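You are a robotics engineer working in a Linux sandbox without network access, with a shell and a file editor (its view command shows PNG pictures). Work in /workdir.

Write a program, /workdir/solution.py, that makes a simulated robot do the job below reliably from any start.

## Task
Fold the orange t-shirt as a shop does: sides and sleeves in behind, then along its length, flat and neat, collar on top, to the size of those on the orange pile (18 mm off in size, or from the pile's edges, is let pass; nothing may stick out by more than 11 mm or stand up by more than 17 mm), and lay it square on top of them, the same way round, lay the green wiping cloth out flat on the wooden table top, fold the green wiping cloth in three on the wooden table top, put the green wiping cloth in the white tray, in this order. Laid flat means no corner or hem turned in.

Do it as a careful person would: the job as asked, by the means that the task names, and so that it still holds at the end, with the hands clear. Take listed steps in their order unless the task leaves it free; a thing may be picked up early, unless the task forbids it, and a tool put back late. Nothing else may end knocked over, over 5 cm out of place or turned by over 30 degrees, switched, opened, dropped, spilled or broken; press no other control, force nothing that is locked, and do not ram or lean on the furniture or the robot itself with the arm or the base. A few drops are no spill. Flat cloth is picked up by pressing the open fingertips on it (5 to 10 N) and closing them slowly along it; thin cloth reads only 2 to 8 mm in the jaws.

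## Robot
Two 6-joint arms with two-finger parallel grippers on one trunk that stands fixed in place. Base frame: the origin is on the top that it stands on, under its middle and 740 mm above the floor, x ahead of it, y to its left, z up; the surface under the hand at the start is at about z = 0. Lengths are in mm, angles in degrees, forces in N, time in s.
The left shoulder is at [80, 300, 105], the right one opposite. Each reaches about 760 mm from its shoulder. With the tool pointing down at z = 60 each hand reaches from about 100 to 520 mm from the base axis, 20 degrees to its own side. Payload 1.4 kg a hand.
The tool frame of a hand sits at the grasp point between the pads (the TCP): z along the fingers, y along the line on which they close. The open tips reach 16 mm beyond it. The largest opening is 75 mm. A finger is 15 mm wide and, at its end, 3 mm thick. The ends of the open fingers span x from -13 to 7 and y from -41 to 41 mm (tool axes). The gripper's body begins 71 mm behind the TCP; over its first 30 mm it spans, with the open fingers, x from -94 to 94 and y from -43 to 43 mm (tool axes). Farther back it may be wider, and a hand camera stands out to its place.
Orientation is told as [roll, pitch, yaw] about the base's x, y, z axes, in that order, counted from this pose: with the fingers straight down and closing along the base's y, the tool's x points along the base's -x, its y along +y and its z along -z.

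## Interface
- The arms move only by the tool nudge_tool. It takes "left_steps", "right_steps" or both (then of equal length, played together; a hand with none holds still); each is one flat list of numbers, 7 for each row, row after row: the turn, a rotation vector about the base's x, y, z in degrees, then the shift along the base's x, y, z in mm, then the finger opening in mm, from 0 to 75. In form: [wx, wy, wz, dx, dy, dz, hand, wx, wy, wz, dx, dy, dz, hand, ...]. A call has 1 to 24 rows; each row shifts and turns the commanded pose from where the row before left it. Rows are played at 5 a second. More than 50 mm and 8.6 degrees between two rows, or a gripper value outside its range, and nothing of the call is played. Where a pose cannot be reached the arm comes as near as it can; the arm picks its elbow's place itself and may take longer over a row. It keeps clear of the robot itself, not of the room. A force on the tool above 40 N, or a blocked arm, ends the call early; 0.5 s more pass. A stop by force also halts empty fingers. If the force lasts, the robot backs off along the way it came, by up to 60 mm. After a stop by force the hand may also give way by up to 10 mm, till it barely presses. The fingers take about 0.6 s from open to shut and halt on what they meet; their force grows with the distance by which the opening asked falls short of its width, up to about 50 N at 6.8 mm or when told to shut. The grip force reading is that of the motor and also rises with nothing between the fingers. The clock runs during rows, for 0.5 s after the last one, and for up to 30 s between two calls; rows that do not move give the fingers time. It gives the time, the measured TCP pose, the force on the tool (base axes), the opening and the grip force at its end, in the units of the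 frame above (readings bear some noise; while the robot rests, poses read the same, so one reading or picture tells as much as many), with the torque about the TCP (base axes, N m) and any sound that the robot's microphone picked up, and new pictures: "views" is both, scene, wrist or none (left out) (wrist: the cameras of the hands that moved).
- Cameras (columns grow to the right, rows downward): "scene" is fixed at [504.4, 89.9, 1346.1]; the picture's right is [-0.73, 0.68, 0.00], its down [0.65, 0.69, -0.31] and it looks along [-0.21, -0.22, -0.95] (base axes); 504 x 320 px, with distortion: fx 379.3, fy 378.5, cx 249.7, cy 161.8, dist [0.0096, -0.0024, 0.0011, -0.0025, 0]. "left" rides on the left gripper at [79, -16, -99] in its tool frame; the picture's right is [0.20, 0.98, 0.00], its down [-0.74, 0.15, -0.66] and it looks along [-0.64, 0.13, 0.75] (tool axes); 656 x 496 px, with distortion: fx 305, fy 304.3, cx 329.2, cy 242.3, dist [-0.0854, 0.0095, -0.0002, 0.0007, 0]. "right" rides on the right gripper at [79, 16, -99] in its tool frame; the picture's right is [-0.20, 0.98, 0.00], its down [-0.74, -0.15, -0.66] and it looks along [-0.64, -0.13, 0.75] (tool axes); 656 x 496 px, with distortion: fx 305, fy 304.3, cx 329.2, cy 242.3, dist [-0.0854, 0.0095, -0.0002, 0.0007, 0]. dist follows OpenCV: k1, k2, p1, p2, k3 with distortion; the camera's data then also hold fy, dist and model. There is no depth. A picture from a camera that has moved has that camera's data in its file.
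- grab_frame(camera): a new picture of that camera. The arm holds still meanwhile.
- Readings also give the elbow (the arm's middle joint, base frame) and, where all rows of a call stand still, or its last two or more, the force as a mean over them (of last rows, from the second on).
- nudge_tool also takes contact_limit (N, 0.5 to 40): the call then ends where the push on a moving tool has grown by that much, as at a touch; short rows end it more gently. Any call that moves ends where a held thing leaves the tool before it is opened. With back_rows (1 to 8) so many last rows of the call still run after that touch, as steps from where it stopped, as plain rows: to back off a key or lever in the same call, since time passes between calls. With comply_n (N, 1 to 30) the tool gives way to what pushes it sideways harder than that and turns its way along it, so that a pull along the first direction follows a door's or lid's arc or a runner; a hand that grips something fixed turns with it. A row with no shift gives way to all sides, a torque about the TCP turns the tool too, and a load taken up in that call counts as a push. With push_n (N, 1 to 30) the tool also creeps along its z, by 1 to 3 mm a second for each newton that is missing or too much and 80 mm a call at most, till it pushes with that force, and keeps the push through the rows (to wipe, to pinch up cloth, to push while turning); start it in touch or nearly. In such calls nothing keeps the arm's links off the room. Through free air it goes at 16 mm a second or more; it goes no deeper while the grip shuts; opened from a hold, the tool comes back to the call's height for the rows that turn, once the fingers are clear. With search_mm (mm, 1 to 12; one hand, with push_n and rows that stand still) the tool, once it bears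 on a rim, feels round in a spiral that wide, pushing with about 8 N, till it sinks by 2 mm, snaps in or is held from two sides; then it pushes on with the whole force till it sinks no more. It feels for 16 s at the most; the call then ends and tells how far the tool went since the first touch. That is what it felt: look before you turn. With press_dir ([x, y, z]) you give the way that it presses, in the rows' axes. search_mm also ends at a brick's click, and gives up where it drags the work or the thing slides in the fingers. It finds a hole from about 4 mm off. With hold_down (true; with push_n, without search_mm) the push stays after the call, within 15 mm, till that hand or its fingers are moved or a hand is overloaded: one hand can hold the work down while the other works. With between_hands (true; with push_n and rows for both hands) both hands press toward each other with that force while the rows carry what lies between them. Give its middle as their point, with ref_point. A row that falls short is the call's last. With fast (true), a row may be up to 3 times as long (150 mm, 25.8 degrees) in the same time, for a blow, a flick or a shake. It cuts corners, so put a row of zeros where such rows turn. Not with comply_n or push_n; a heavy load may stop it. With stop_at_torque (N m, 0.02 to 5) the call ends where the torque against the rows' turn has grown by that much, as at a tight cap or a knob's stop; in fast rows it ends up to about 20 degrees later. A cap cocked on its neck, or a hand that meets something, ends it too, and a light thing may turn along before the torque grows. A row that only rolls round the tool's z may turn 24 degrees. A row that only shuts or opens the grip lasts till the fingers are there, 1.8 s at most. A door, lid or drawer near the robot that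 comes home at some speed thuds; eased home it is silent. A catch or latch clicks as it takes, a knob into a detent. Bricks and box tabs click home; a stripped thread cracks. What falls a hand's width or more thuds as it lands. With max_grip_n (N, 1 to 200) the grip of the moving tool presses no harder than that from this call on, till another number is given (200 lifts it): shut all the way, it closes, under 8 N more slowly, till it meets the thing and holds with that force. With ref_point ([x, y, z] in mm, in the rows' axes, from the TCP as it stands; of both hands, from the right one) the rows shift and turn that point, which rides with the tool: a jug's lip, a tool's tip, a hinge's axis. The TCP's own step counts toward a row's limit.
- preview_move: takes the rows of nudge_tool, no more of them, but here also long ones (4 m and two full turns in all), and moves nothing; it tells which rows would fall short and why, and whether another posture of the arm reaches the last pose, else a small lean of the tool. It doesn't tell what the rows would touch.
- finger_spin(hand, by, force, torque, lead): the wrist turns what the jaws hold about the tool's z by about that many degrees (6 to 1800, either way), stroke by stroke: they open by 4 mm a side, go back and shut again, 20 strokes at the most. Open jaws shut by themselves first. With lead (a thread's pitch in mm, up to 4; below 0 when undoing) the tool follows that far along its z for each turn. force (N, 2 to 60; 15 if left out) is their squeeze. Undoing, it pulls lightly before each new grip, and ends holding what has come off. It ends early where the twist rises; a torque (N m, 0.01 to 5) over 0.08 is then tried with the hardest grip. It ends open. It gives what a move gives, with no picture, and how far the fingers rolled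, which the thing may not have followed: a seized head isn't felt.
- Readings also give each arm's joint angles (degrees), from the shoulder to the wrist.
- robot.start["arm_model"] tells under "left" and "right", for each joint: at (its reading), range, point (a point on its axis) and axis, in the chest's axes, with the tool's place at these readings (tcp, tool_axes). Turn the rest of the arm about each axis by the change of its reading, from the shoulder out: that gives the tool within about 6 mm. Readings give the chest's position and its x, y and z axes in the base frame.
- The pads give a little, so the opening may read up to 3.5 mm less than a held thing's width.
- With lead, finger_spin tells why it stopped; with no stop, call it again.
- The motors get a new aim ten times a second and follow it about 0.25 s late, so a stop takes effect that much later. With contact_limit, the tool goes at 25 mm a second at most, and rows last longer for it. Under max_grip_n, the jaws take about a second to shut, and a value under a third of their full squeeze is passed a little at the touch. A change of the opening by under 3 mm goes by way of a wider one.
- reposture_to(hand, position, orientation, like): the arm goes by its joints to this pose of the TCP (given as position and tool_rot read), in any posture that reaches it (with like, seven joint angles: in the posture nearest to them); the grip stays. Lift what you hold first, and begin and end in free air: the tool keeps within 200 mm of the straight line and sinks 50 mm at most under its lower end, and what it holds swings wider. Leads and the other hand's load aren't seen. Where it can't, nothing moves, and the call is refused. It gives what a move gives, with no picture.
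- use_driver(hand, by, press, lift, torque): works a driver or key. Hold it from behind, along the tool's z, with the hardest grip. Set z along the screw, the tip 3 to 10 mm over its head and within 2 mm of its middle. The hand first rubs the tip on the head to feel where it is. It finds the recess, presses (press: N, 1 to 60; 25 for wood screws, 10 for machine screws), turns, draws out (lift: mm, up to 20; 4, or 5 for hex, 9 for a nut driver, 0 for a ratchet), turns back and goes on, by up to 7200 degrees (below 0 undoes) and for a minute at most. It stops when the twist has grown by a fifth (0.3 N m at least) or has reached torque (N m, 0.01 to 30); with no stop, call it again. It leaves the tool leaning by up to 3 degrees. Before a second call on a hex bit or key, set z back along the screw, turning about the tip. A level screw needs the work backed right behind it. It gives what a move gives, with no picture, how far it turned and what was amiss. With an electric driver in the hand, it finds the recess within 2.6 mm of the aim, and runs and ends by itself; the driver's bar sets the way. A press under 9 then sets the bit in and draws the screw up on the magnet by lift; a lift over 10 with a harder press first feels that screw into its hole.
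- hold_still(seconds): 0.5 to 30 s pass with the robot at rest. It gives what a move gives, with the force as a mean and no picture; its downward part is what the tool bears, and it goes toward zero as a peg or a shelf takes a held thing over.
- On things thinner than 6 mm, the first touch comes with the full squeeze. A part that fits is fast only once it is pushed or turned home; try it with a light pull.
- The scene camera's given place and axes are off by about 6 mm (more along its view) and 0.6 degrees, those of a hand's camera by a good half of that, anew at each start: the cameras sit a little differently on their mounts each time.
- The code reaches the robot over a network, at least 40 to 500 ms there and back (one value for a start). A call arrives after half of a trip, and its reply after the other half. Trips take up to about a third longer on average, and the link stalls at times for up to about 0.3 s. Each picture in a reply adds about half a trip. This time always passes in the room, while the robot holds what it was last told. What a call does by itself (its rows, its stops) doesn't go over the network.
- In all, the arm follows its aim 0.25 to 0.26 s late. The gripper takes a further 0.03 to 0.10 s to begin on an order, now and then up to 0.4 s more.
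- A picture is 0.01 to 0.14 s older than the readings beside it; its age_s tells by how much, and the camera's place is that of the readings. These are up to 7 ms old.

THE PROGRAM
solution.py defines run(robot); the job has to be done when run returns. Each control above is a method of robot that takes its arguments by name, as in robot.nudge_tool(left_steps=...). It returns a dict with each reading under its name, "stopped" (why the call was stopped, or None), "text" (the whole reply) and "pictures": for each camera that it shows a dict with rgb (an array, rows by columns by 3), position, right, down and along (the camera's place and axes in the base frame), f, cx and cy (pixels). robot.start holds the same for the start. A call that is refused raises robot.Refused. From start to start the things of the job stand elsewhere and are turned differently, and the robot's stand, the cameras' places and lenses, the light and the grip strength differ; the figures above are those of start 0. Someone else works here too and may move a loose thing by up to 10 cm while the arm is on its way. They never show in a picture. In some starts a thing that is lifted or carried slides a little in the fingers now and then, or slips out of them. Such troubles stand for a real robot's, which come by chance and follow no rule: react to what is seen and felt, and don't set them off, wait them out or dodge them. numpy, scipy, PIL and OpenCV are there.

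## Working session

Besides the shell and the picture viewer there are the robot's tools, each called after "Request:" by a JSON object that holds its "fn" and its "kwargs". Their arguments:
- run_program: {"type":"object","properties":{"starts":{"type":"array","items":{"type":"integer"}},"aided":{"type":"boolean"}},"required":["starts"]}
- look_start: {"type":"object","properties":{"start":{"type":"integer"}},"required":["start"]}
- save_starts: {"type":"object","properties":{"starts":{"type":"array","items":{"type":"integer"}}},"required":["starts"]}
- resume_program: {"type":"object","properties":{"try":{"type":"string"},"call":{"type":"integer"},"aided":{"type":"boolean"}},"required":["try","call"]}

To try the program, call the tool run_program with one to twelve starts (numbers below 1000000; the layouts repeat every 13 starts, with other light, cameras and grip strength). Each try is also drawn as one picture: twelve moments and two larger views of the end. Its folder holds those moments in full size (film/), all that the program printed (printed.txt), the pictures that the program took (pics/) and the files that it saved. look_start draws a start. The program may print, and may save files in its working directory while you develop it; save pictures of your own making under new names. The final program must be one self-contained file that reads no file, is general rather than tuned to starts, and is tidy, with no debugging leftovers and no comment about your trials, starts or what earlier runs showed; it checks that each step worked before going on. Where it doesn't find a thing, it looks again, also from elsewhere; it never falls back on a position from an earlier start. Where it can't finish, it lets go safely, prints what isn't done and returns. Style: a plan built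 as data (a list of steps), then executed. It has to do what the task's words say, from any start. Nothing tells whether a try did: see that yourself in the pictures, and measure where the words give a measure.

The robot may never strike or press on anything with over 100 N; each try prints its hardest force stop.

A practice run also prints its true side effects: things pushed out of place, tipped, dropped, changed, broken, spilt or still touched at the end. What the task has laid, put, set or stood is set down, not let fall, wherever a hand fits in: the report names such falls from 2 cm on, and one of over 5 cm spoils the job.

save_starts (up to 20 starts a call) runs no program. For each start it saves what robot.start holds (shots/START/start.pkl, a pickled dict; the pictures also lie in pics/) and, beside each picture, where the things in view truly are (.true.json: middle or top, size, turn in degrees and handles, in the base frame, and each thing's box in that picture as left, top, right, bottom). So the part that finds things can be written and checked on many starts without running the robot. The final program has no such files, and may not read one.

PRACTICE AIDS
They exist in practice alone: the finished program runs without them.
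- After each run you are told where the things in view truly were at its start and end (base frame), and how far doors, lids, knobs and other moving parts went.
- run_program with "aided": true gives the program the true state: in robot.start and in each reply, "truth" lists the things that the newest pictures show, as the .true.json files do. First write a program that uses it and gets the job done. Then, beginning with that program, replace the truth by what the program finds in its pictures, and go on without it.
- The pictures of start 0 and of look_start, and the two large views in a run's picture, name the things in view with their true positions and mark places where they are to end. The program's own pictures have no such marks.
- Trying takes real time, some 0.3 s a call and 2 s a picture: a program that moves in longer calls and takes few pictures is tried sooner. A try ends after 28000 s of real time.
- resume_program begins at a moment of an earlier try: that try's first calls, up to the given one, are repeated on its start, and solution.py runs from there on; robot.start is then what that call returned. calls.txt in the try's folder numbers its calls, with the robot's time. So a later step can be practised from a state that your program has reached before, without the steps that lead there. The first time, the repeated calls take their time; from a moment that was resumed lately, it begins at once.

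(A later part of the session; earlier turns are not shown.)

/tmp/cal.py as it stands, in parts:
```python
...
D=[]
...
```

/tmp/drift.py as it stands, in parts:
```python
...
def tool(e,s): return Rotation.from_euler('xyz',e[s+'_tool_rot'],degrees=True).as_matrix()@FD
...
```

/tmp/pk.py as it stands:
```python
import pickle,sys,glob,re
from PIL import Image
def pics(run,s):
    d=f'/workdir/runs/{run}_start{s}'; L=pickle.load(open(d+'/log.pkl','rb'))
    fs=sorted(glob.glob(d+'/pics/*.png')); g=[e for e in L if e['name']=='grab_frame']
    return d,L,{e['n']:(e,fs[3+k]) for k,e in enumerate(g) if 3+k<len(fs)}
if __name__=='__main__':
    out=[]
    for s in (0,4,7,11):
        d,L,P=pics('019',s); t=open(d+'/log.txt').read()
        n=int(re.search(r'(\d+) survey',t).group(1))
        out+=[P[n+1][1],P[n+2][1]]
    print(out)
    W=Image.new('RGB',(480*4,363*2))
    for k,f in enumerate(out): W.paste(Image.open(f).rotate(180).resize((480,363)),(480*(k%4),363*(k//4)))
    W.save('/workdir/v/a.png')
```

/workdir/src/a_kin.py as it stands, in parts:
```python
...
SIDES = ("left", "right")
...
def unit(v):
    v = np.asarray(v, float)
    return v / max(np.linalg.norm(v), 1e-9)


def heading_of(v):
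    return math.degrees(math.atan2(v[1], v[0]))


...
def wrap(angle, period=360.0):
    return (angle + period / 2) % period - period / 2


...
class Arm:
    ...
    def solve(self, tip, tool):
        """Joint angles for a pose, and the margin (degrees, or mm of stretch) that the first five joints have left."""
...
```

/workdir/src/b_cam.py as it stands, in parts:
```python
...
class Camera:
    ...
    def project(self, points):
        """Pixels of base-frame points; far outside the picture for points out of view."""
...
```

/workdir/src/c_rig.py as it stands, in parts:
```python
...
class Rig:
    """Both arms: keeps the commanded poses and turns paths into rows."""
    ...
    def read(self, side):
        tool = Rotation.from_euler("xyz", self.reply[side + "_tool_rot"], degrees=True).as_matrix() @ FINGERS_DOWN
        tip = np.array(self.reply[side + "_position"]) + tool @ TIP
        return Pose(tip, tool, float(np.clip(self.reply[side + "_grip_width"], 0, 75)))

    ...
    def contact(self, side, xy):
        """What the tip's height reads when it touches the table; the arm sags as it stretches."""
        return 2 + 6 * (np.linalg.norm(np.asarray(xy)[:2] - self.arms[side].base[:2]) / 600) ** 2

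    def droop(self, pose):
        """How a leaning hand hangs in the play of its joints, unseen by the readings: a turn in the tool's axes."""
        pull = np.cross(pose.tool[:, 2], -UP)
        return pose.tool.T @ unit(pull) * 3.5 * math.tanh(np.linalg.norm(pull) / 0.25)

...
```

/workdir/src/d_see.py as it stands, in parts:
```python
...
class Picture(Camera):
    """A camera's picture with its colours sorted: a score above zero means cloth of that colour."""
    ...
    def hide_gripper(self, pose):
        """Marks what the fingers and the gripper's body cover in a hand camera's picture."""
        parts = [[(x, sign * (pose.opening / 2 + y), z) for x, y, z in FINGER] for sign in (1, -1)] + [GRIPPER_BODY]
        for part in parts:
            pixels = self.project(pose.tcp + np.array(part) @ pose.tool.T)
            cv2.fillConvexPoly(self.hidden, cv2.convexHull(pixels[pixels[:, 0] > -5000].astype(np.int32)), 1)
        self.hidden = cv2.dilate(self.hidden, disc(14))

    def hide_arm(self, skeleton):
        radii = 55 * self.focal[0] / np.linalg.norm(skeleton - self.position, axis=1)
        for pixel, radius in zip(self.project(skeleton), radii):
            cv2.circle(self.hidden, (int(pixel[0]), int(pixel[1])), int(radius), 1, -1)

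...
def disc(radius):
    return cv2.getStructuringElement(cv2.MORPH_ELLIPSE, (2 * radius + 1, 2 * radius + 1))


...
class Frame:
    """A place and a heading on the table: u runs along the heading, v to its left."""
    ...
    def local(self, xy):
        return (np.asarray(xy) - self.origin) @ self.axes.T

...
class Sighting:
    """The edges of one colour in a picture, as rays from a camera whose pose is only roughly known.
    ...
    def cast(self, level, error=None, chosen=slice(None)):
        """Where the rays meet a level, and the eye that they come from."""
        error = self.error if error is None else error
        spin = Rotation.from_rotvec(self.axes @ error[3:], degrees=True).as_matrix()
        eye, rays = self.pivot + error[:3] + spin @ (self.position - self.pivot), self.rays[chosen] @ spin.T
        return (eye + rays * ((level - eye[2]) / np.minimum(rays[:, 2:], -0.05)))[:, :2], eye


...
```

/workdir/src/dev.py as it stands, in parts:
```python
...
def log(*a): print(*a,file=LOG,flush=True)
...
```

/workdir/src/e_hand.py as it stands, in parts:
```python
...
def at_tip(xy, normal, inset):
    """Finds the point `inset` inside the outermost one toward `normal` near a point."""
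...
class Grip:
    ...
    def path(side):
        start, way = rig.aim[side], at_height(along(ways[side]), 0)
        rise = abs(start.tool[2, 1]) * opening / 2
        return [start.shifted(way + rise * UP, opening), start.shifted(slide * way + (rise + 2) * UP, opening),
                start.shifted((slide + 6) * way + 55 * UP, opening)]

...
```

View /workdir/v/a.png

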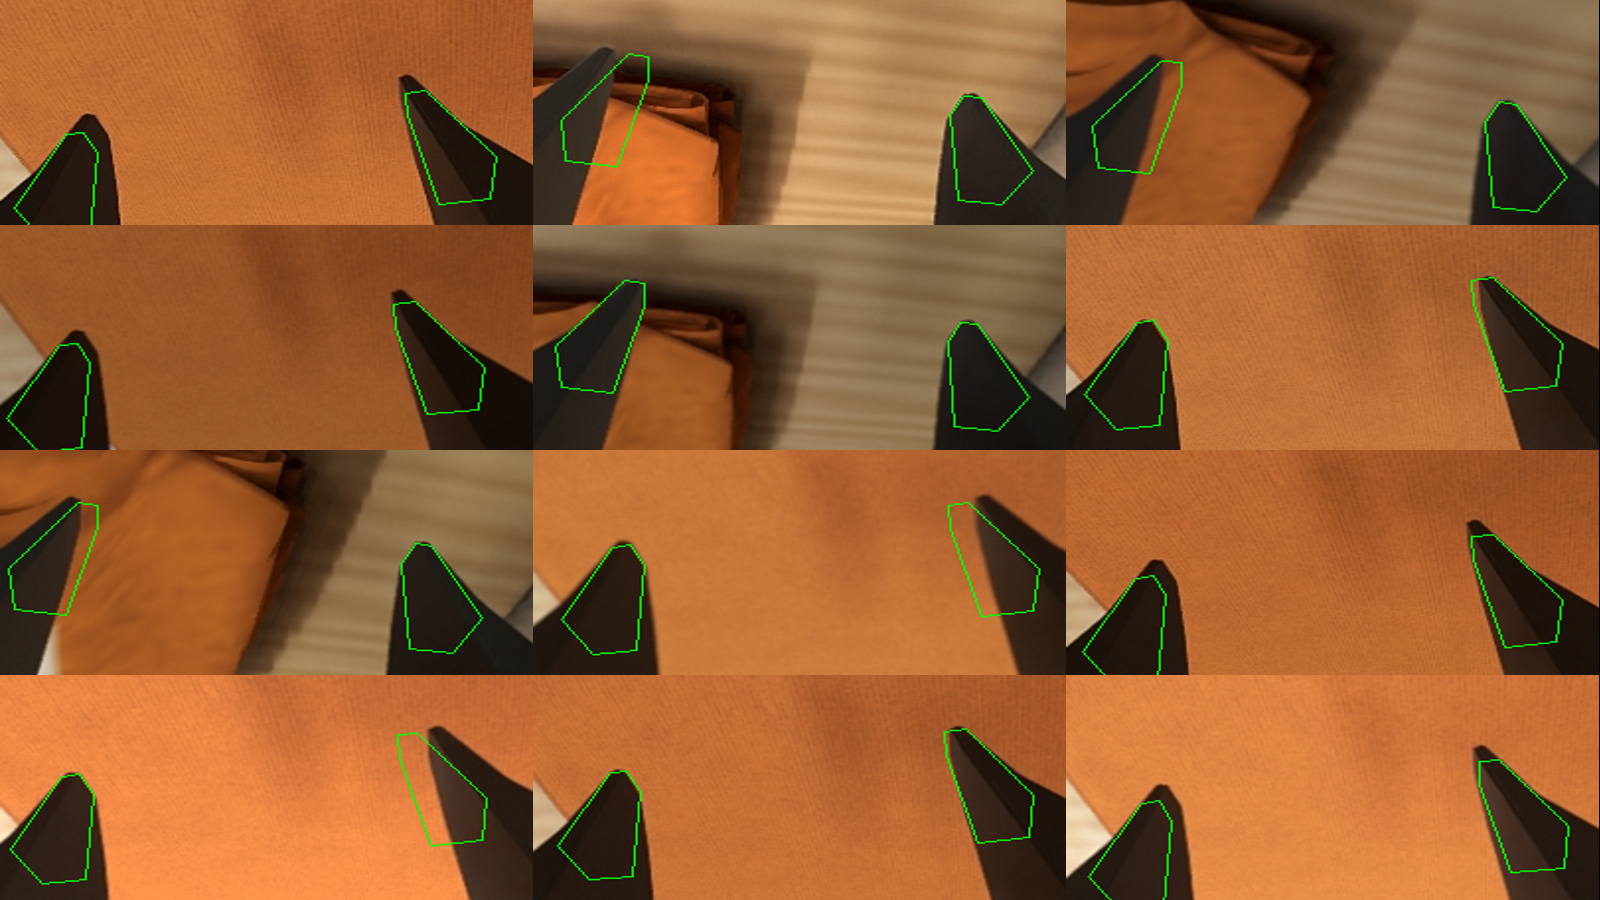

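```bash
cd /workdir; cat > /tmp/cal3.py <<'E'
exec(open('/tmp/cal.py').read().split("if __name__")[0])
def mount_error(pic,hand,P=(4.5,1.5,16)):
    smooth=cv2.GaussianBlur(pic.rgb.astype(np.float32),(0,0),0.6); bright=smooth.max(axis=2)
    rays,ends=[],[]
    for sign in (1,-1):
        end,back=(hand.tcp+hand.tool@[x,sign*(hand.opening/2+y),z] for x,y,z in (P,(-6,5,-8)))
        at,seed=pic.project([end,back]); col,row=seed.astype(int)
        around=bright[row-45:row+45,col-45:col+45]
        dark=bright<0.6*bright[row,col]+0.4*np.percentile(around,75)
        labels=ndimage.label(cv2.morphologyEx(dark.astype(np.uint8),cv2.MORPH_OPEN,disc(2)))[0]
        px=np.argwhere((labels==labels[row,col])&dark)[:,::-1]
        px=px[np.linalg.norm(px-at,axis=1)<32]
        if len(px)<100: return None
        reach=px@unit(at-seed); tip=px[reach>reach.max()-2].mean(axis=0)
        rays.append(unit(pic.rays(tip)[0])); ends.append(end); TP.append(tip)
    across=[np.eye(3)-np.outer(r,r) for r in rays]
    eye=np.linalg.solve(sum(across),sum(a@e for a,e in zip(across,ends)))
    return (eye-pic.position)@hand.tool,np.linalg.norm(across[0]@(eye-ends[0]))
TP=[]; out=[]
for i,(c,h) in enumerate(D):
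    TP.clear(); r=mount_error(c,h); out.append((i,r,list(TP)))
good=np.array([r[0] for i,r,t in out if r and r[1]<.7]); print(len(good),good.mean(0),good.std(0),np.abs(good).max(0))
print([(i,r and (r[0].round(1).tolist(),round(r[1],1))) for i,r,t in out if not r or r[1]>=.7 or np.linalg.norm(r[0])>8])
W=Image.new('RGB',(1600,900))
for k,(i,r,t) in enumerate(sorted([o for o in out if o[1]],key=lambda o:-np.linalg.norm(o[1][0])*(o[1][1]<.7))[:12]):
    im=D[i][0].rgb.copy()
    for p in t: cv2.circle(im,tuple(p.round().astype(int)),1,(0,255,0),-1)
    W.paste(Image.fromarray(im[140:300,200:470]).resize((533,225)),(533*(k%3),225*(k//3)))
W.save('/workdir/v/a.png')
E
python3 /tmp/cal3.py
```

```text
63 [-0.5  0.2  0.6] [3.3 2.4 4. ] [ 8.6  9.2 14.6]
[(5, ([5.5, 2.7, -5.7], np.float64(0.1))), (6, ([-12.3, 6.8, 13.8], np.float64(3.6))), (10, ([-9.6, 4.8, 12.1], np.float64(2.8))), (14, ([13.1, -9.3, -14.0], np.float64(2.8))), (18, ([-2.4, -1.2, -5.3], np.float64(8.5))), (21, ([-8.6, -4.1, 4.5], np.float64(0.1))), (22, ([-6.6, 4.4, 3.9], np.float64(4.3))), (24, ([20.9, -3.1, -51.4], np.float64(3.7))), (31, ([-8.3, -1.3, 7.3], np.float64(0.2))), (32, ([-12.1, 6.9, 12.6], np.float64(3.4))), (34, ([-6.6, 1.1, 9.2], np.float64(0.0))), (36, ([-9.7, 5.7, 12.5], np.float64(3.6))), (39, ([6.4, 3.7, -5.2], np.float64(0.0))), (40, ([4.3, -9.2, -14.6], np.float64(0.1))), (44, ([-5.2, -1.7, -3.5], np.float64(6.9))), (48, ([-8.2, 0.8, 2.2], np.float64(3.5))), (50, ([1.2, -4.0, -11.4], np.float64(7.2))), (58, ([-13.2, 6.4, 12.9], np.float64(2.9))), (62, ([-9.5, 6.0, 8.8], np.float64(2.3))), (64, ([-6.2, -1.9, 4.8], np.float64(0.2))), (66, ([-5.8, -3.4, -3.2], np.float64(1.9))), (68, ([-3.3, -0.4, 7.4], np.float64(0.2))), (70, ([-4.3, -2.1, -5.5], np.float64(6.6))), (74, ([-3.7, 2.8, 1.8], np.float64(5.0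))), (76, ([5.0, -5.1, -16.7], np.float64(7.3)))]
```

View /workdir/v/a.png

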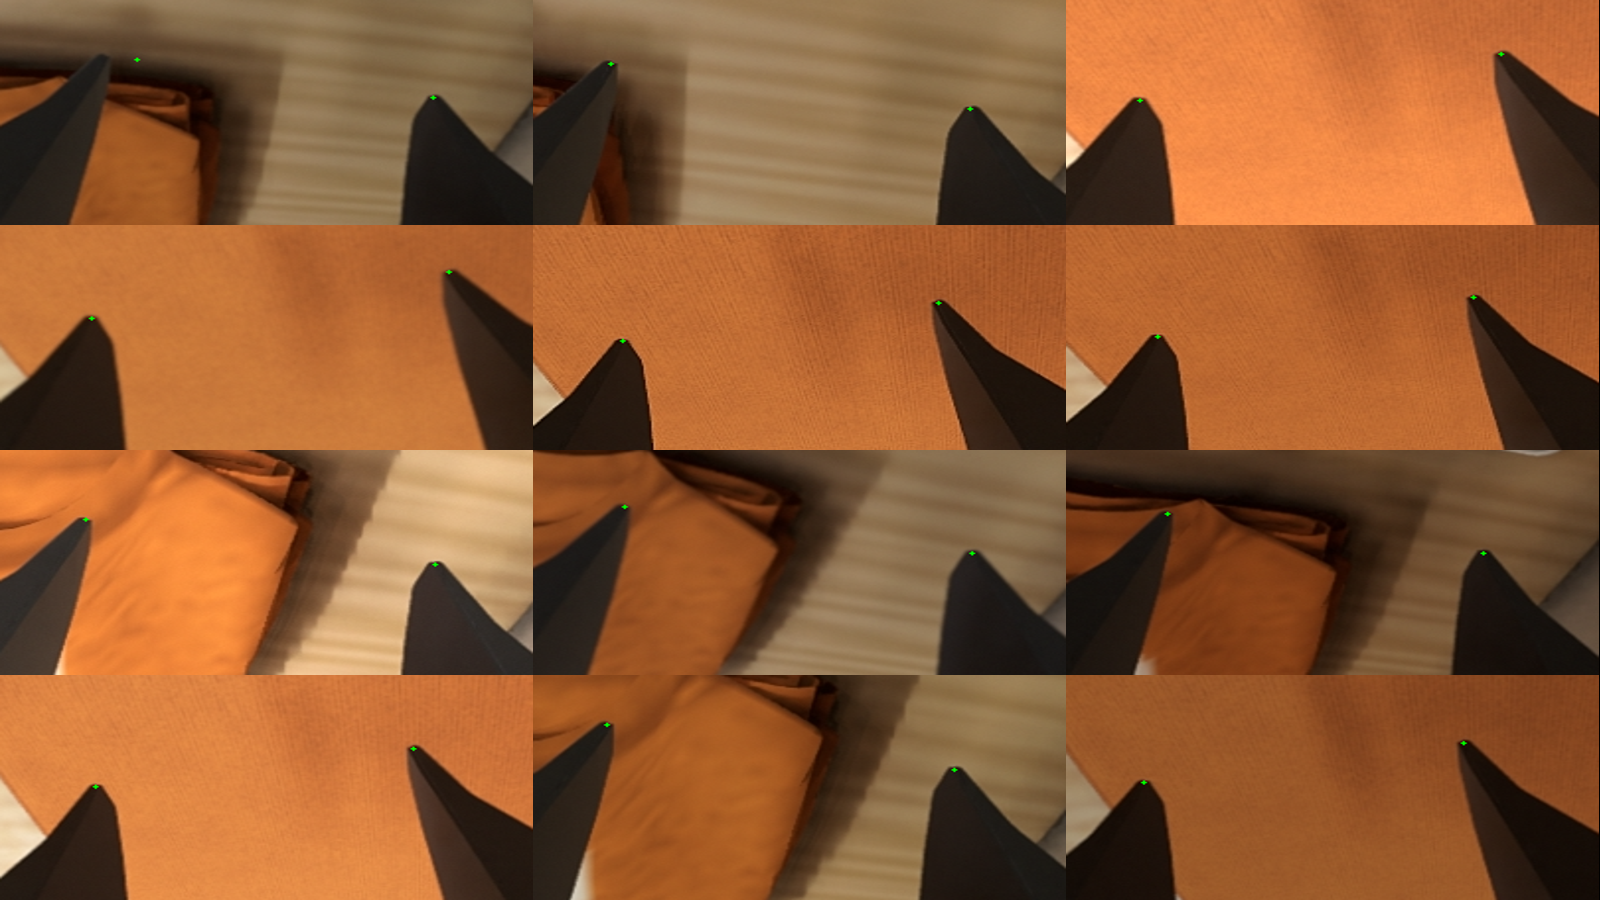

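```bash
cd /workdir; python3 - <<'E'
p='src/d_see.py'; s=open(p).read()
s=s.replace('''    def hide_arm(self, skeleton):''','''    def mount_error(self, hand):
        """How far a hand camera sits from its given place, in the tool's axes, going by the fingertips; None if they are unclear."""
        normals, ends = [], []
        for sign in (1, -1):
            end, inside = (hand.tcp + hand.tool @ [x, sign * (hand.opening / 2 + y), z] for x, y, z in ((5, 1.5, 16), (-6, 5, -8)))
            expected, seed = self.project([end, inside])
            col, row = seed.astype(int)
            dark = self.bright < 0.6 * self.bright[row, col] + 0.4 * np.percentile(self.bright[row - 45:row + 45, col - 45:col + 45], 75)
            labels = ndimage.label(cv2.morphologyEx(dark.astype(np.uint8), cv2.MORPH_OPEN, disc(2)))[0]
            finger = np.argwhere((labels == labels[row, col]) & dark)[:, ::-1]
            near = finger[np.linalg.norm(finger - expected, axis=1) < 32]
            if len(near) < 100:
                return None
            reach = near @ unit(expected - seed)
            tip = near[reach > reach.max() - 2].mean(axis=0)
            if np.mean(np.linalg.norm(finger - tip, axis=1) < 10) * len(finger) > 125:
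                return None
            ray = unit(self.rays(tip)[0])
            normals.append(np.eye(3) - np.outer(ray, ray))
            ends.append(end)
        eye = np.linalg.solve(sum(normals), sum(normal @ end for normal, end in zip(normals, ends)))
        sound = np.linalg.norm(normals[0] @ (eye - ends[0])) < 0.5 and np.linalg.norm(eye - self.position) < 16
        return (eye - self.position) @ hand.tool if sound else None

    def hide_arm(self, skeleton):''')
open(p,'w').write(s)
E
cat > /tmp/land.py <<'E'
import sys; sys.path.insert(0,'/tmp')
import pickle,numpy as np,cv2,re
from PIL import Image
from pk import pics
for f in 'a_kin b_cam c_rig d_see e_hand'.split(): exec(open(f'/workdir/src/{f}.py').read())
np.set_printoptions(precision=1,suppress=True,linewidth=200)
def load(run,s):
    class R: start=pickle.load(open(f'/workdir/shots/{s}/start.pkl','rb'))
    rig=Rig(R); d,L,P=pics(run,s)
    def get(n):
        e,f=P[n]; cam=e['kw']['camera']; rig.reply=e
        return Picture(dict(e['pictures'][cam],rgb=np.array(Image.open(f).convert('RGB')))),cam,(rig.read(cam) if cam in SIDES else None)
    return rig,d,L,P,get
if __name__=='__main__':
    ok=0
    for n in range(40):
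        class R: start=pickle.load(open(f'/workdir/shots/{n}/start.pkl','rb'))
        rig=Rig(R); r=[Picture(R.start['pictures'][s]).mount_error(rig.read(s)) for s in SIDES]
        print(n,*[None if v is None else v for v in r],end=' | ')
    for s in (3,6,2):
        rig,d,L,P,get=load('020',s); M={'left':[],'right':[]}; N={'left':0,'right':0}
        for n in P:
            if P[n][0]['kw']['camera'] in SIDES and P[n][0][P[n][0]['kw']['camera']+'_grip_width']>20:
                p,cam,h=get(n); m=p.mount_error(h); N[cam]+=1
                if m is not None: M[cam].append(m)
        print(); print(s,{c:(len(M[c]),N[c],np.median(M[c],0),np.std(M[c],0)) for c in SIDES})
E
python3 /tmp/land.py
```

```text
0 [-2.6  3.9  5.1] [3.  1.4 1.5] | 1 [-3.  -3.1  2.2] [-0.4  1.2  2.4] | 2 [-1.1  2.3  2.3] [ 6.   2.7 -5.7] | 3 None [ 0.6  2.3 -0.9] | 4 [ 2.5  2.4 -1.6] [0.4 2.9 0.5] | 5 None [-1.4  1.7  4.9] | 6 [-1.2 -3.1  2.3] [-3.8  1.2 -0. ] | 7 None [-2.7  1.1  6.4] | 8 [-6.5  2.1  2.5] [ 2.8  1.2 -0.3] | 9 None [-0.1 -2.6 -1.2] | 10 [ 1.4 -0.6  2.2] [-8.1 -4.1  4.5] | 11 None [-3.6 -0.4 -0.9] | 12 None [-1.5 -3.3  2.7] | 13 [-2.2  0.1  0.9] [ 2.7  5.6 -4.1] | 14 [-2.  -1.   0.2] [ 0.2  0.2 -3.1] | 15 [ 3.2  0.2 -3.1] [-7.8 -1.3  7.3] | 16 None [ 3.9 -1.2 -4.5] | 17 [-6.2  1.2  9.2] [-1.6  1.1  0.4] | 18 None [ 2.5  2.6 -2.7] | 19 [-0.2  2.8  1. ] [ 6.9  3.7 -5.2] | 20 None [ 3.4 -1.3 -3.5] | 21 [ 4.3 -1.6  2.3] [-1.8 -1.2  5. ] | 22 None [-2.1  0.7  5.8] | 23 [2.4 4.3 2.5] [-0.9 -2.   2.5] | 24 None [-4.7 -1.2  3.5] | 25 None [-1.   0.2  5.2] | 26 [-1.1  1.4 -0.8] [-2.2 -0.8 -1.4] | 27 [ 0.1  0.6 -1.1] [ 6.   1.3 -5.3] | 28 [-4.4  1.2  3.1] [ 0.6  2.9 -1.4] | 29 None [2.7 0.8 1.1] | 30 [ 1.4 -0.3 -1.8] [-3.2 -1.6  4.9] | 31 None [ 2.2  0.4 -1.4] | 32 [-5.7 -1.9  4.8] [ 3.8  4.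  -1.5] | 33 None [1.4 0.1 6.3] | 34 [-2.9 -0.4  7.5] [ 1.9 -3.7  1.8] | 35 None [ 2.5  0.6 -0.9] | 36 [ 3.5 -1.8 -7.1] [ 1.9  0.3 -2.5] | 37 None [ 0.2 -1.   0.8] | 38 None [0.2 1.3 1.8] | 39 [-0.5 -2.6  2.6] [ 3.2 -1.2 -1.9] | Traceback (most recent call last):
  File "/tmp/land.py", line 23, in <module>
    if P[n][0]['kw']['camera'] in SIDES and P[n][0][P[n][0]['kw']['camera']+'_grip_width']>20:
                                            ~~~~~~~^^^^^^^^^^^^^^^^^^^^^^^^^^^^^^^^^^^^^^^
KeyError: 'right_grip_width'
```

```bash
cd /workdir; python3 - <<'E'
p='/tmp/land.py'; s=open(p).read()
s=s.replace("rig.reply=e\n","rig.reply=[x for x in L if x['n']<n and 'left_position' in x][-1]\n")
s=s.replace("and P[n][0][P[n][0]['kw']['camera']+'_grip_width']>20:\n                p,cam,h=get(n); m=","and get(n)[2].opening>20:\n                p,cam,h=get(n); m=")
s=s.replace("for n in range(40):","for n in range(0):")
open(p,'w').write(s)
E
python3 /tmp/land.py
cat > /tmp/land2.py <<'E'
exec(open('/tmp/land.py').read().split("if __name__")[0])
import glob
for s in (3,6):
    rig,d,L,P,get=load('020',s); M={'left':[],'right':[]}
    tags={int(f.split('w_')[1][:3]):f[:-4].split('_')[-1] for f in glob.glob(d+'/w_*.png')}
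    for n in list(P)[:90]:
        if P[n][0]['kw']['camera'] in SIDES:
            p,cam,h=get(n); m=p.mount_error(h) if h.opening>20 else None
            if m is not None: M[cam].append(m)
    M={c:np.median(M[c],0) for c in SIDES}; edges={'left':[],'right':[]}
    for l in open(d+'/log.txt'):
        m=re.match(r'edge (\w+) .* normal (-?\d+)',l)
        if m: edges[m[1]].append(float(m[2]))
    last={}; k={'left':0,'right':0}
    for n in P:
        cam=P[n][0]['kw']['camera']
        if cam not in SIDES: continue
        if n not in tags: last[cam]=n
        if tags.get(n)!='press': continue
        normal=edges[cam][k[cam]]; k[cam]+=1; res=[]
        for nn,cal,kind in ((last[cam],0,'h'),(last[cam],1,'h'),(n,1,0),(n,1,-1)):
            p,_,h=get(nn); p.position=p.position+cal*h.tool@M[cam]
            if kind=='h':
                p.hide_gripper(h); S=Sighting(p,'green',h,(0,0),10,.6*rig.contact(cam,h.tip),rig.droop(h))
            else:
                low=min((h.tcp+h.tool@[x,y*h.opening/2,16])[2] for x in (5,-9) for y in (1,-1))
                S=Sighting(p,'green',h,(0,0),10,low-1,kind*rig.droop(h))
            hp=get(n)[2]
            res.append(at_tip(hp.tip[:2],normal,0)(S.cast(2)[0]))
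        if all(r is not None for r in res):
            f=Frame(hp.tip[:2],heading_of(-hp.tool[:2,0])); print(s,n,cam[0],'lean',round(np.degrees(np.arccos(-hp.tool[2,2]))),'low',round(low),'n',round(wrap(normal-f.heading)),*[f.local(r).round() for r in res])
E
python3 /tmp/land2.py | awk 'NR<=75'
```

```text
3 {'left': (26, 49, array([0.2, 0.5, 1.8]), array([1.2, 0.8, 1.1])), 'right': (13, 53, array([ 0.7,  2. , -1. ]), array([1.3, 0.6, 1.5]))}

6 {'left': (39, 82, array([ 0.3, -2.3,  1.6]), array([1.4, 1.1, 1.4])), 'right': (4, 38, array([-3.2,  0.6, -1.3]), array([1.1, 0.4, 1. ]))}

2 {'left': (10, 18, array([-0.6,  1.8,  2.4]), array([1.1, 0.6, 1. ])), 'right': (21, 28, array([ 5.7,  3. , -5.9]), array([1.1, 0.8, 0.8]))}
3 29 r lean 4 low 0 n 90 [0. 7.] [0. 9.] [3. 8.] [3. 8.]
3 48 l lean 38 low 6 n 80 [10.  7.] [9. 7.] [2. 5.] [3. 5.]
3 49 r lean 2 low 3 n -90 [-3. -2.] [-3.  0.] [14.  2.] [14.  2.]
3 60 l lean 38 low 6 n 80 [10.  7.] [9. 7.] [6. 2.] [8. 2.]
3 61 r lean 7 low 3 n -90 [-1. -2.] [-1. -0.] [38.  7.] [38.  6.]
3 72 l lean 36 low 6 n 84 [12.  7.] [10.  7.] [9. 3.] [11.  3.]
3 73 r lean 1 low 4 n -90 [-1. -5.] [-1. -3.] [31. -0.] [31. -0.]
3 87 l lean 38 low 6 n 88 [13.  7.] [11.  7.] [9. 4.] [12.  4.]
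3 88 r lean 2 low 3 n -90 [-4. -0.] [-3.  2.] [-15.  13.] [-15.  13.]
3 98 l lean 38 low 6 n 85 [12.  6.] [11.  6.] [10.  0.] [14. -0.]
3 107 l lean 40 low 7 n 90 [ 7. 12.] [ 5. 12.] [1. 8.] [2. 8.]
3 126 l lean 12 low 6 n -89 [ 3. -3.] [ 2. -3.] [31. -5.] [32. -5.]
3 127 r lean 3 low 2 n -90 [ 2. -4.] [ 3. -2.] [12. -4.] [12. -4.]
3 137 l lean 14 low 6 n -89 [-2. -4.] [-4. -4.] [20. -2.] [20. -1.]
3 146 l lean 15 low 7 n -88 [-2. -5.] [-3. -5.] [13. -6.] [13. -5.]
3 168 l lean 25 low 9 n -84 [ 2. -5.] [ 1. -4.] [18. -5.] [19. -4.]
3 169 r lean 2 low 1 n -90 [-20.  -8.] [-20.  -7.] [-23. -10.] [-24. -10.]
3 188 l lean 15 low 6 n -89 [ 4. -3.] [ 4. -3.] [30. -7.] [32. -7.]
3 189 r lean 2 low 1 n -89 [-13.  -4.] [-12.  -3.] [14. -7.] [14. -7.]
3 207 l lean 20 low 9 n -86 [-4. -3.] [-5. -3.] [28.  1.] [30.  2.]
3 208 r lean 2 low 3 n -90 [-19.  -9.] [-19.  -7.] [-12.  -9.] [-12.  -9.]
3 218 r lean 6 low 3 n -90 [-0. -7.] [-0. -5.] [13. -8.] [13. -8.]
3 227 r lean 1 low 3 n -90 [-6. -7.] [ 1. -5.] [ 16. -11.] [ 16. -11.]
3 244 l lean 20 low 7 n -87 [ 7. -4.] [ 7. -3.] [33. -5.] [34. -5.]
3 245 r lean 2 low 1 n -90 [-4. -5.] [-9. -3.] [15. -6.] [15. -6.]
3 265 l lean 31 low 4 n 82 [-5.  5.] [-5.  4.] [1. 0.] [0. 0.]
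3 266 r lean 11 low 1 n -89 [-5. -4.] [-5. -2.] [-6.  1.] [-7.  1.]
3 277 l lean 29 low 4 n 83 [-6.  7.] [-6.  6.] [-1.  3.] [-1.  3.]
3 278 r lean 11 low 1 n -89 [ 1. -8.] [ 1. -6.] [-1. -5.] [-0. -5.]
3 288 l lean 29 low 4 n 83 [-14.  11.] [-13.  11.] [2. 7.] [1. 7.]
3 305 l lean 29 low 4 n 83 [24.  1.] [23.  1.] [32. -1.] [32. -2.]
3 306 r lean 9 low 1 n -89 [-0. -6.] [-1. -4.] [-5. -4.] [-3. -4.]
3 317 l lean 29 low 4 n 82 [-16.  12.] [-15.  11.] [31.  6.] [30.  5.]
3 318 r lean 11 low 1 n -89 [-6. -9.] [-9. -8.] [-10.  -7.] [-9. -7.]
3 329 l lean 31 low 4 n 84 [-19.  12.] [-18.  11.] [24.  7.] [1. 8.]
3 330 r lean 8 low 1 n -90 [ -8. -11.] [ -8. -10.] [ -9. -10.] [-7. -9.]
3 348 l lean 16 low 9 n -88 [-6. -2.] [-2. -1.] [17. -5.] [15. -5.]
3 349 r lean 2 low 1 n -90 [-22.  -6.] [-22.  -4.] [-35.  -6.] [-35.  -6.]
3 365 r lean 20 low 2 n -86 [  1. -12.] [  2. -10.] [11. -9.] [11. -8.]
3 379 r lean 4 low 1 n 90 [16.  3.] [16.  2.] [-12.  26.] [-13.  26.]
3 388 r lean 8 low 1 n 90 [ 7. 11.] [ 7. 14.] [ 7. 12.] [ 7. 12.]
3 401 l lean 32 low 7 n 82 [21.  8.] [19.  7.] [25.  4.] [26.  4.]
3 419 l lean 31 low 7 n 84 [26. 14.] [25. 14.] [31. 11.] [33. 11.]
3 438 r lean 3 low 1 n -91 [ 6. -7.] [ 6. -5.] [14. -0.] [14. -0.]
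3 459 r lean 8 low 2 n 89 [13. 13.] [13. 15.] [-1.  8.] [-1.  8.]
3 473 r lean 4 low 0 n 90 [ 3. 11.] [ 3. 13.] [6. 9.] [6. 9.]
3 504 r lean 2 low 2 n -90 [-5. -1.] [-4.  1.] [-9.  1.] [-9.  1.]
6 29 r lean 5 low -1 n 90 [-0.  6.] [4. 6.] [9. 3.] [9. 3.]
6 42 l lean 34 low -3 n 87 [20.  8.] [20.  5.] [25.  4.] [26.  5.]
6 51 l lean 33 low -3 n 84 [19.  9.] [18.  6.] [23.  5.] [23.  6.]
6 60 l lean 32 low -2 n 86 [16. 13.] [15. 10.] [30.  9.] [37. 10.]
6 75 l lean 26 low -1 n -88 [15.  1.] [13. -2.] [20. -4.] [20. -4.]
6 76 r lean 3 low 3 n -90 [14.  0.] [18.  1.] [-23.  -2.] [-23.  -2.]
6 86 l lean 27 low 1 n -84 [13.  0.] [12. -3.] [17. -0.] [15. -0.]
6 95 l lean 27 low 1 n -84 [15.  2.] [14. -1.] [18. -1.] [17. -1.]
6 110 l lean 27 low 1 n -84 [14.  4.] [12.  1.] [17.  2.] [9. 1.]
6 111 r lean 2 low 2 n -90 [-36.  -6.] [-34.  -5.] [13. -9.] [12. -9.]
6 121 l lean 27 low 1 n -83 [ 9. -0.] [ 7. -3.] [16. -2.] [11. -3.]
6 130 l lean 27 low 2 n -84 [ 8. -2.] [ 5. -5.] [12. -3.] [ 5. -4.]
6 146 l lean 25 low -1 n -88 [32.  2.] [31. -1.] [29.  0.] [22.  1.]
6 147 r lean 3 low 2 n 91 [-15.   9.] [-17.   8.] [11. 11.] [11. 11.]
6 157 l lean 27 low 0 n -86 [31. -0.] [30. -3.] [34. -2.] [21. -1.]
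6 166 l lean 27 low 1 n -85 [30. -1.] [29. -4.] [33. -3.] [24. -2.]
6 181 l lean 26 low 0 n -88 [29.  2.] [29. -2.] [32. -3.] [22. -2.]
6 182 r lean 3 low 3 n -90 [-11. -18.] [-34.  -8.] [-12. -16.] [-12. -16.]
6 192 l lean 28 low 1 n -85 [29.  1.] [29. -2.] [32. -2.] [19. -1.]
6 201 l lean 27 low 0 n -85 [29.  1.] [29. -2.] [33. -2.] [23. -1.]
6 216 l lean 26 low -1 n -88 [30.  2.] [30. -1.] [34. -0.] [20.  1.]
6 217 r lean 3 low 2 n 90 [-14.  12.] [-13.  10.] [13. 11.] [13. 11.]
6 227 l lean 26 low 0 n -86 [31.  2.] [29. -1.] [33. -0.] [22.  1.]
6 236 l lean 27 low 0 n -86 [30. -0.] [28. -4.] [34. -1.] [21. -0.]
6 251 l lean 26 low 0 n -88 [28.  2.] [27. -1.] [31.  1.] [20.  2.]
6 252 r lean 3 low 1 n 90 [-11.   4.] [-16.   2.] [-22.   4.] [-22.   4.]
6 262 l lean 27 low 0 n -86 [31.  3.] [31. -1.] [33.  0.] [22.  1.]
6 271 l lean 27 low 1 n -85 [30. -1.] [30. -4.] [32. -2.] [18. -2.]
```

```bash
cd /workdir; cat > tools/miss.py <<'E'
import sys,re,glob,os
from PIL import Image, ImageDraw
# miss.py RUN side(l|r|lr) miss|hit MAX starts... ; press/shut pairs
run,sides,kind,mx=sys.argv[1:5]; cells=[]
for s in sys.argv[5:]:
    d=f'/workdir/runs/{run}_start{s}'; fs={int(f.split('w_')[1][:3]):f for f in glob.glob(d+'/w_*.png')}; cur={}
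    for l in open(d+'/log.txt'):
        m=re.match(r' *(\d+) (press|shut|held) ',l)
        if not m: continue
        hands=re.findall(r'\|(\w) .*? w([\d.]+)',l)
        for k,(h,w) in enumerate(hands):
            if m[2]=='held':
                if h in sides and (float(w)>.6)==(kind=='hit') and cur.get((h,'press')): cells+=[(cur[h,'press'],f'{s} {m[1]} {h} w{w}'),(cur.get((h,'shut')),'')]
            else: cur[h,m[2]]=fs.get(int(m[1])+1+k)
cells=cells[2*int(os.environ.get('SKIP',0)):][:2*int(mx)]
W=Image.new('RGB',(8*240,200*((len(cells)+7)//8)))
for k,(f,t) in enumerate(cells):
    if f:
        im=Image.open(f).crop((228,130,428,297)).rotate(180).resize((240,200),Image.LANCZOS).point(lambda v:int(255*(v/255)**0.7)); ImageDraw.Draw(im).text((3,3),t,fill=(255,255,0)); W.paste(im,(240*(k%8),200*(k//8)))
W.save('/workdir/v/a.png'); print(W.size)
E
python3 tools/miss.py 020 r miss 8 3 6; cp v/a.png /tmp/m1.png; python3 tools/miss.py 020 r hit 12 3; cp v/a.png /tmp/m2.png; python3 -c "
from PIL import Image
a,b=Image.open('/tmp/m1.png'),Image.open('/tmp/m2.png'); W=Image.new('RGB',(1920,a.height+b.height+10)); W.paste(a,(0,0)); W.paste(b,(0,a.height+10)); W.save('v/a.png')"
```

```text
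(1920, 400)
(1920, 600)
```

View /workdir/v/a.png

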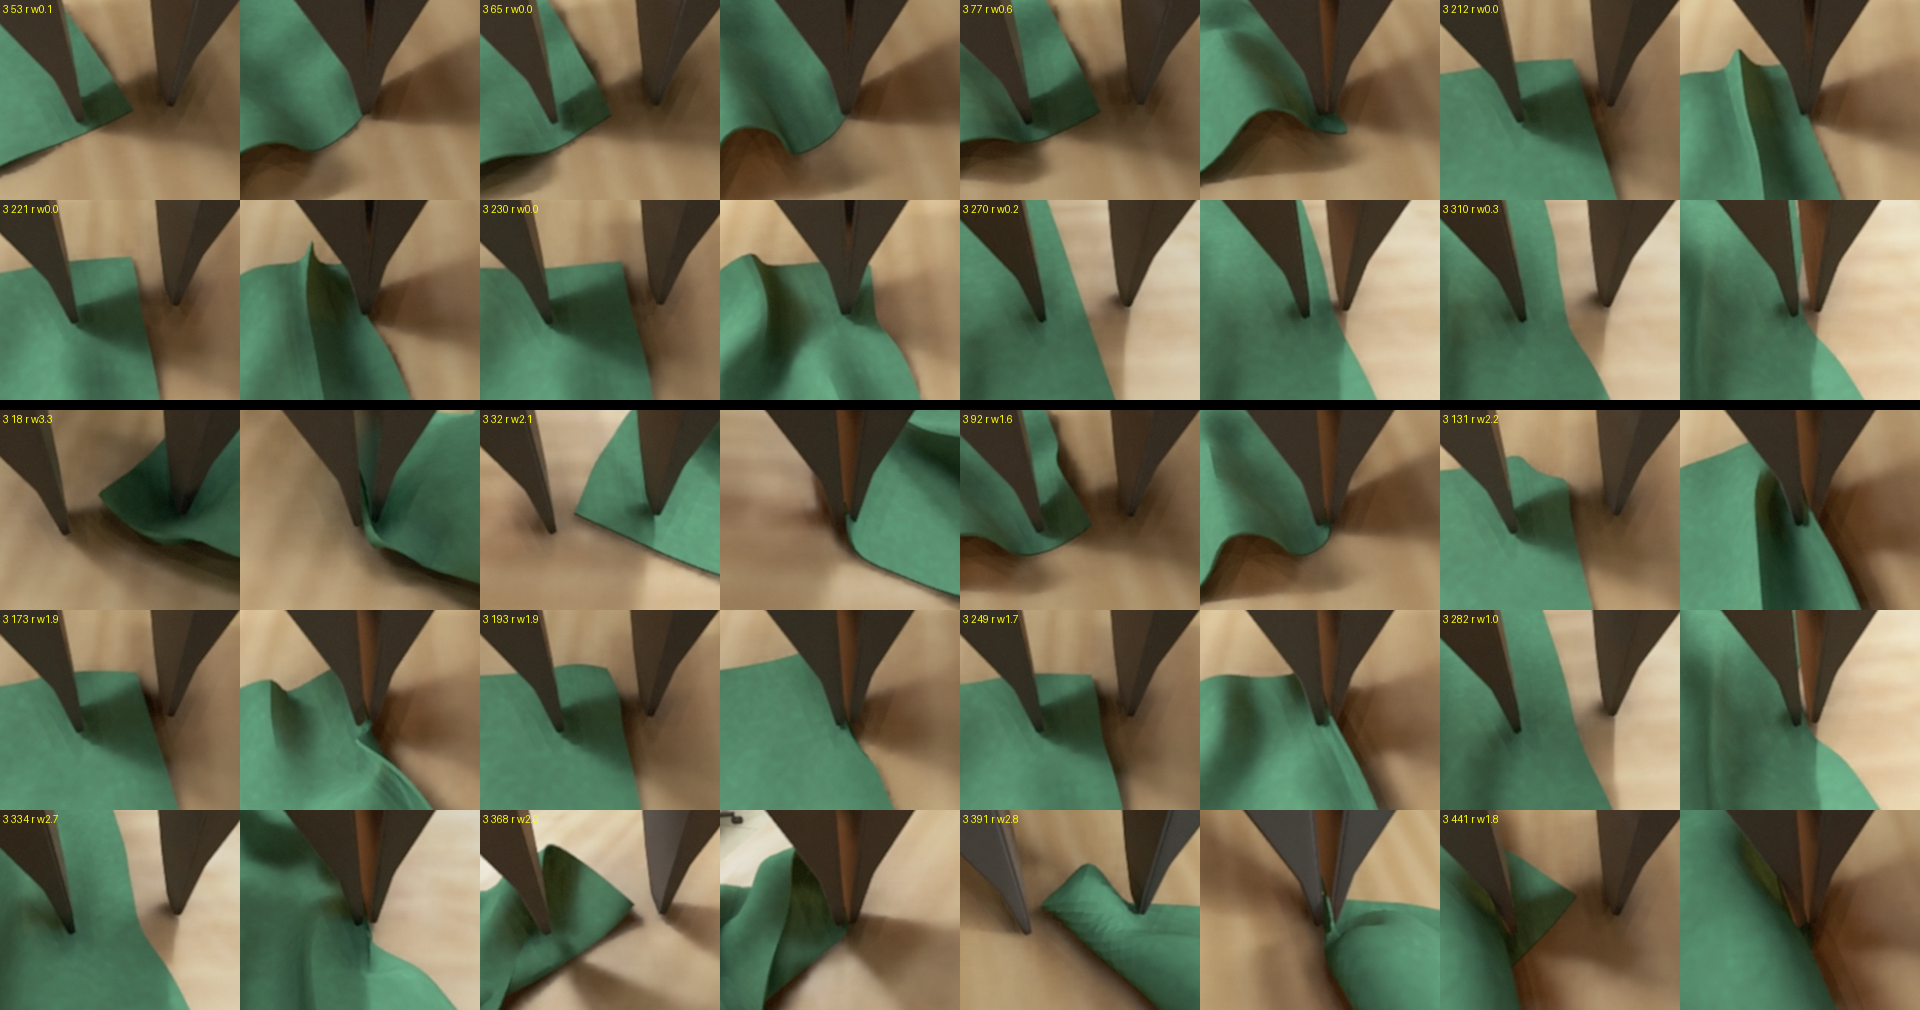

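```bash
cd /workdir; for r in 016 017 018 019; do echo $r $(ls -d runs/${r}_* | wc -l) $(grep -h -c MISS runs/${r}_start*/log.txt | paste -sd+ | bc) $(grep -h ' held ' runs/${r}_start*/log.txt | wc -l); done; grep -h -E 'STEP|VARIANT|ROUND' runs/018_start*/log.txt | cut -c1-60 | sed -E 's/call.*//' | sort | uniq -c; grep -h ' held ' runs/018_start*/log.txt | grep -o -E '\|[lr] |w[0-9.]+ ' | paste - - | tr -d '|w' | awk '{k=$1; n[k]++; if($2>0.6)h[k]++; if($2>1.2)g[k]++} END{for(k in n)print k,n[k],h[k],g[k]}'; sed -n 56,164p src/a_kin.py
```

```text
016 12 134
017 9 0
018 12 175
019 12 256
      1 STEP fold_length {'spin': 45, 'release': (40, 20)} 
      1 STEP fold_length {'spin': 90, 'bite': 18, 'release': (30, 40
      1 STEP fold_length {'thickness': 0, 'bite': 24} 
      1 STEP fold_length {'thickness': 5, 'bite': 18, 'back': 24, 'r
      1 STEP fold_length {'thickness': 7, 'release': (40, 10)} 
      1 STEP fold_length {} 
      6 STEP fold_side {'sign': -1, 'drop': 22} 
      6 STEP fold_side {'sign': 1, 'drop': 15} 
      1 STEP fold_third {'way': -1, 'parts': 2} 
      1 STEP fold_third {'way': -1, 'parts': 3} 
      1 STEP into_tray {} 
      2 STEP stack {'apart': 136, 'drop': 22, 'release': (45, 25)} c
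      2 STEP stack {'bite': 24, 'thickness': 8, 'roll': 30} 
      1 STEP stack {'bite': 36, 'outside': 14, 'thickness': 11, 'rel
      1 STEP stack {'scoop': 30, 'thickness': 9, 'bite': 34} 
      1 STEP stack {} 
      6 STEP swing_strip {} 
      7 STEP turn_round {} 
     11 VARIANT {'inset': 12, 'bite': 16, 'outside': 16, 'force': 7.
     14 VARIANT {'inset': 15, 'bite': 20, 'outside': 20, 'force': 7.
     11 VARIANT {'inset': 18, 'bite': 24, 'outside': 24, 'force': 7.
l 70 47 43
r 137 99 97
TIP = np.array([-3.0, 0.0, 16.0])


class Arm:
    """Closed-form model of one arm. Poses are those of the point between the fingertips."""

    JOINTS = (0, 1, 3, 4, 5, 6)
    STIFFNESS = np.array([80.0, 80.0, 80.0, 10.0, 10.0, 10.0])

    def __init__(self, side, start):
        model = start["arm_model"][side]
        points = np.array(model["point"]) + np.array(start["chest position"])
        axes = np.array(model["tool_axes"]).T
        self.mirror = np.diag([1.0, -1.0 if side == "left" else 1.0, 1.0])
        self.base = np.array([points[0][0], points[0][1], points[1][2]])
        self.offset = np.linalg.norm(points[1][:2] - points[0][:2])
        self.upper = np.linalg.norm(points[3] - points[1])
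        self.fore = np.linalg.norm(points[4] - points[3])
        fore = points[4] - points[3]
        self.crook = model["at"][1] + model["at"][3] - math.degrees(math.atan2(np.hypot(*fore[:2]), fore[2]))
        wrist = points[6] + axes[:, 2] * ((points[5] - points[6]) @ axes[:, 2])
        self.link = np.linalg.norm(wrist - points[4])
        tcp = np.array(model["tcp"]) + np.array(start["chest position"])
        self.hand = axes.T @ (tcp - wrist) * [1, 0, 1] + TIP
        self.limits = np.array([model["range"][j] for j in self.JOINTS], float)

    def frames(self, q):
        """Points on the six joint axes, the axes, the tip and the tool's axes."""
        a1, a2, a3, a4, a5, a6 = np.radians(q)
        out = np.array([math.cos(a1), math.sin(a1), 0.0])
        across = np.array([-math.sin(a1), math.cos(a1), 0.0])
        ray = lambda angle: math.sin(angle) * out + math.cos(angle) * UP
        shoulder = self.offset * out
        elbow = shoulder + self.upper * ray(a2)
        knuckle = elbow + self.fore * ray(a2 + a3 - math.radians(self.crook))
        wrist = knuckle + self.link * ray(a2 + a3 + a4)
        z = math.sin(a5) * ray(a2 + a3 + a4) + math.cos(a5) * across
        hinge = ray(a2 + a3 + a4 + math.pi / 2)
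        x = math.cos(a6) * hinge + math.sin(a6) * np.cross(z, hinge)
        m = self.mirror
        tool = np.column_stack([m @ x, np.cross(m @ z, m @ x), m @ z])
        points = np.array([0 * UP, shoulder, elbow, knuckle, wrist, wrist]) @ m + self.base
        axes = np.array([UP, across, across, across, hinge, z]) @ m * m[1, 1]
        return points, axes, points[4] + tool @ self.hand, tool

    def solve(self, tip, tool):
        """Joint angles for a pose, and the margin (degrees, or mm of stretch) that the first five joints have left."""
        m = self.mirror
        wrist = m @ (tip - tool @ self.hand - self.base)
        x, z = m @ tool[:, 0], m @ tool[:, 2]
        a1 = math.atan2(wrist[1], wrist[0])
        out = np.array([math.cos(a1), math.sin(a1), 0.0])
        across = np.array([-math.sin(a1), math.cos(a1), 0.0])
        pitch = math.atan2(z @ out, z[2]) % (2 * math.pi)
        a5 = math.acos(np.clip(z @ across, -1, 1))
        hinge = math.cos(pitch) * out - math.sin(pitch) * UP
        a6 = math.atan2(x @ np.cross(z, hinge), x @ hinge)
        r = wrist @ out - self.link * math.sin(pitch) - self.offset
        h = wrist[2] - self.link * math.cos(pitch)
        span = math.hypot(r, h)
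        bend = math.acos(np.clip((span ** 2 - self.upper ** 2 - self.fore ** 2) / (2 * self.upper * self.fore), -1, 1))
        a2 = math.atan2(r, h) - math.atan2(self.fore * math.sin(bend), self.upper + self.fore * math.cos(bend))
        a3 = bend + math.radians(self.crook)
        q = np.degrees([a1, a2, a3, pitch - a2 - a3, a5, a6])
        room = np.minimum(q - self.limits[:, 0], self.limits[:, 1] - q)
        return q, min(room[:5].min(), self.upper + self.fore - span)

    def jacobian(self, q):
        points, axes, tip, _ = self.frames(q)
        return np.vstack([np.cross(axes, tip - points).T / 1000, axes.T])

    def pushing(self, tip, tool, force):
        """The pose to command so that the soft joints, held at the given pose, push with `force`."""
        q, _ = self.solve(tip, tool)
        torque = self.jacobian(q)[:3].T @ force
        return self.frames(q + np.degrees(torque / self.STIFFNESS))[2:]

    def easy_lean(self, tip, heading, roll=0.0, least=0.0, most=90.0, margin=8.0):
        """The smallest lean from `least` on at which the pose is reached with a margin, else the best one."""
        leans = np.arange(least, most + 0.1, 2.0)
        margins = np.array([self.solve(tip, tool_axes(heading, lean, roll))[1] for lean in leans])
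        return leans[np.argmax(np.minimum(margins, margin))]

    def eased(self, tip, tool, margin=6.0):
        """The tool's axes, tilted away from the shoulder no more than the arm needs to get there."""
        hand, ray, best, most = unit(tool @ self.hand), unit(tip - self.base), tool, -math.inf
        for tilt in np.arange(0, math.degrees(math.acos(min(hand @ ray, 1))) + 1, 1.5):
            tilted = turn(np.cross(hand, ray), tilt) @ tool
            if tilt and (tip - tilted @ self.hand - self.base)[:2] @ unit(ray[:2]) < 60:
                break
            room = self.solve(tip, tilted)[1]
            if room >= margin:
                return tilted
            if room > most:
                best, most = tilted, room
        return best

    def nearest(self, tip, tool, margin=2.5):
        """The pose itself if it is within reach, else one close to it that is."""
        tool = self.eased(tip, tool, margin)
        q, room = self.solve(tip, tool)
        low, high = self.limits[:, 0] + margin, self.limits[:, 1] - margin
        if room >= margin and low[5] <= q[5] <= high[5]:
            return tip, tool
        low[2] = self.crook + 11
        return self.frames(np.clip(q, low, high))[2:]

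    def outward(self, point):
        return heading_of(np.asarray(point)[:2] - self.base[:2])bash: bc: command not found
bash: bc: command not found
bash: bc: command not found
bash: bc: command not found
```

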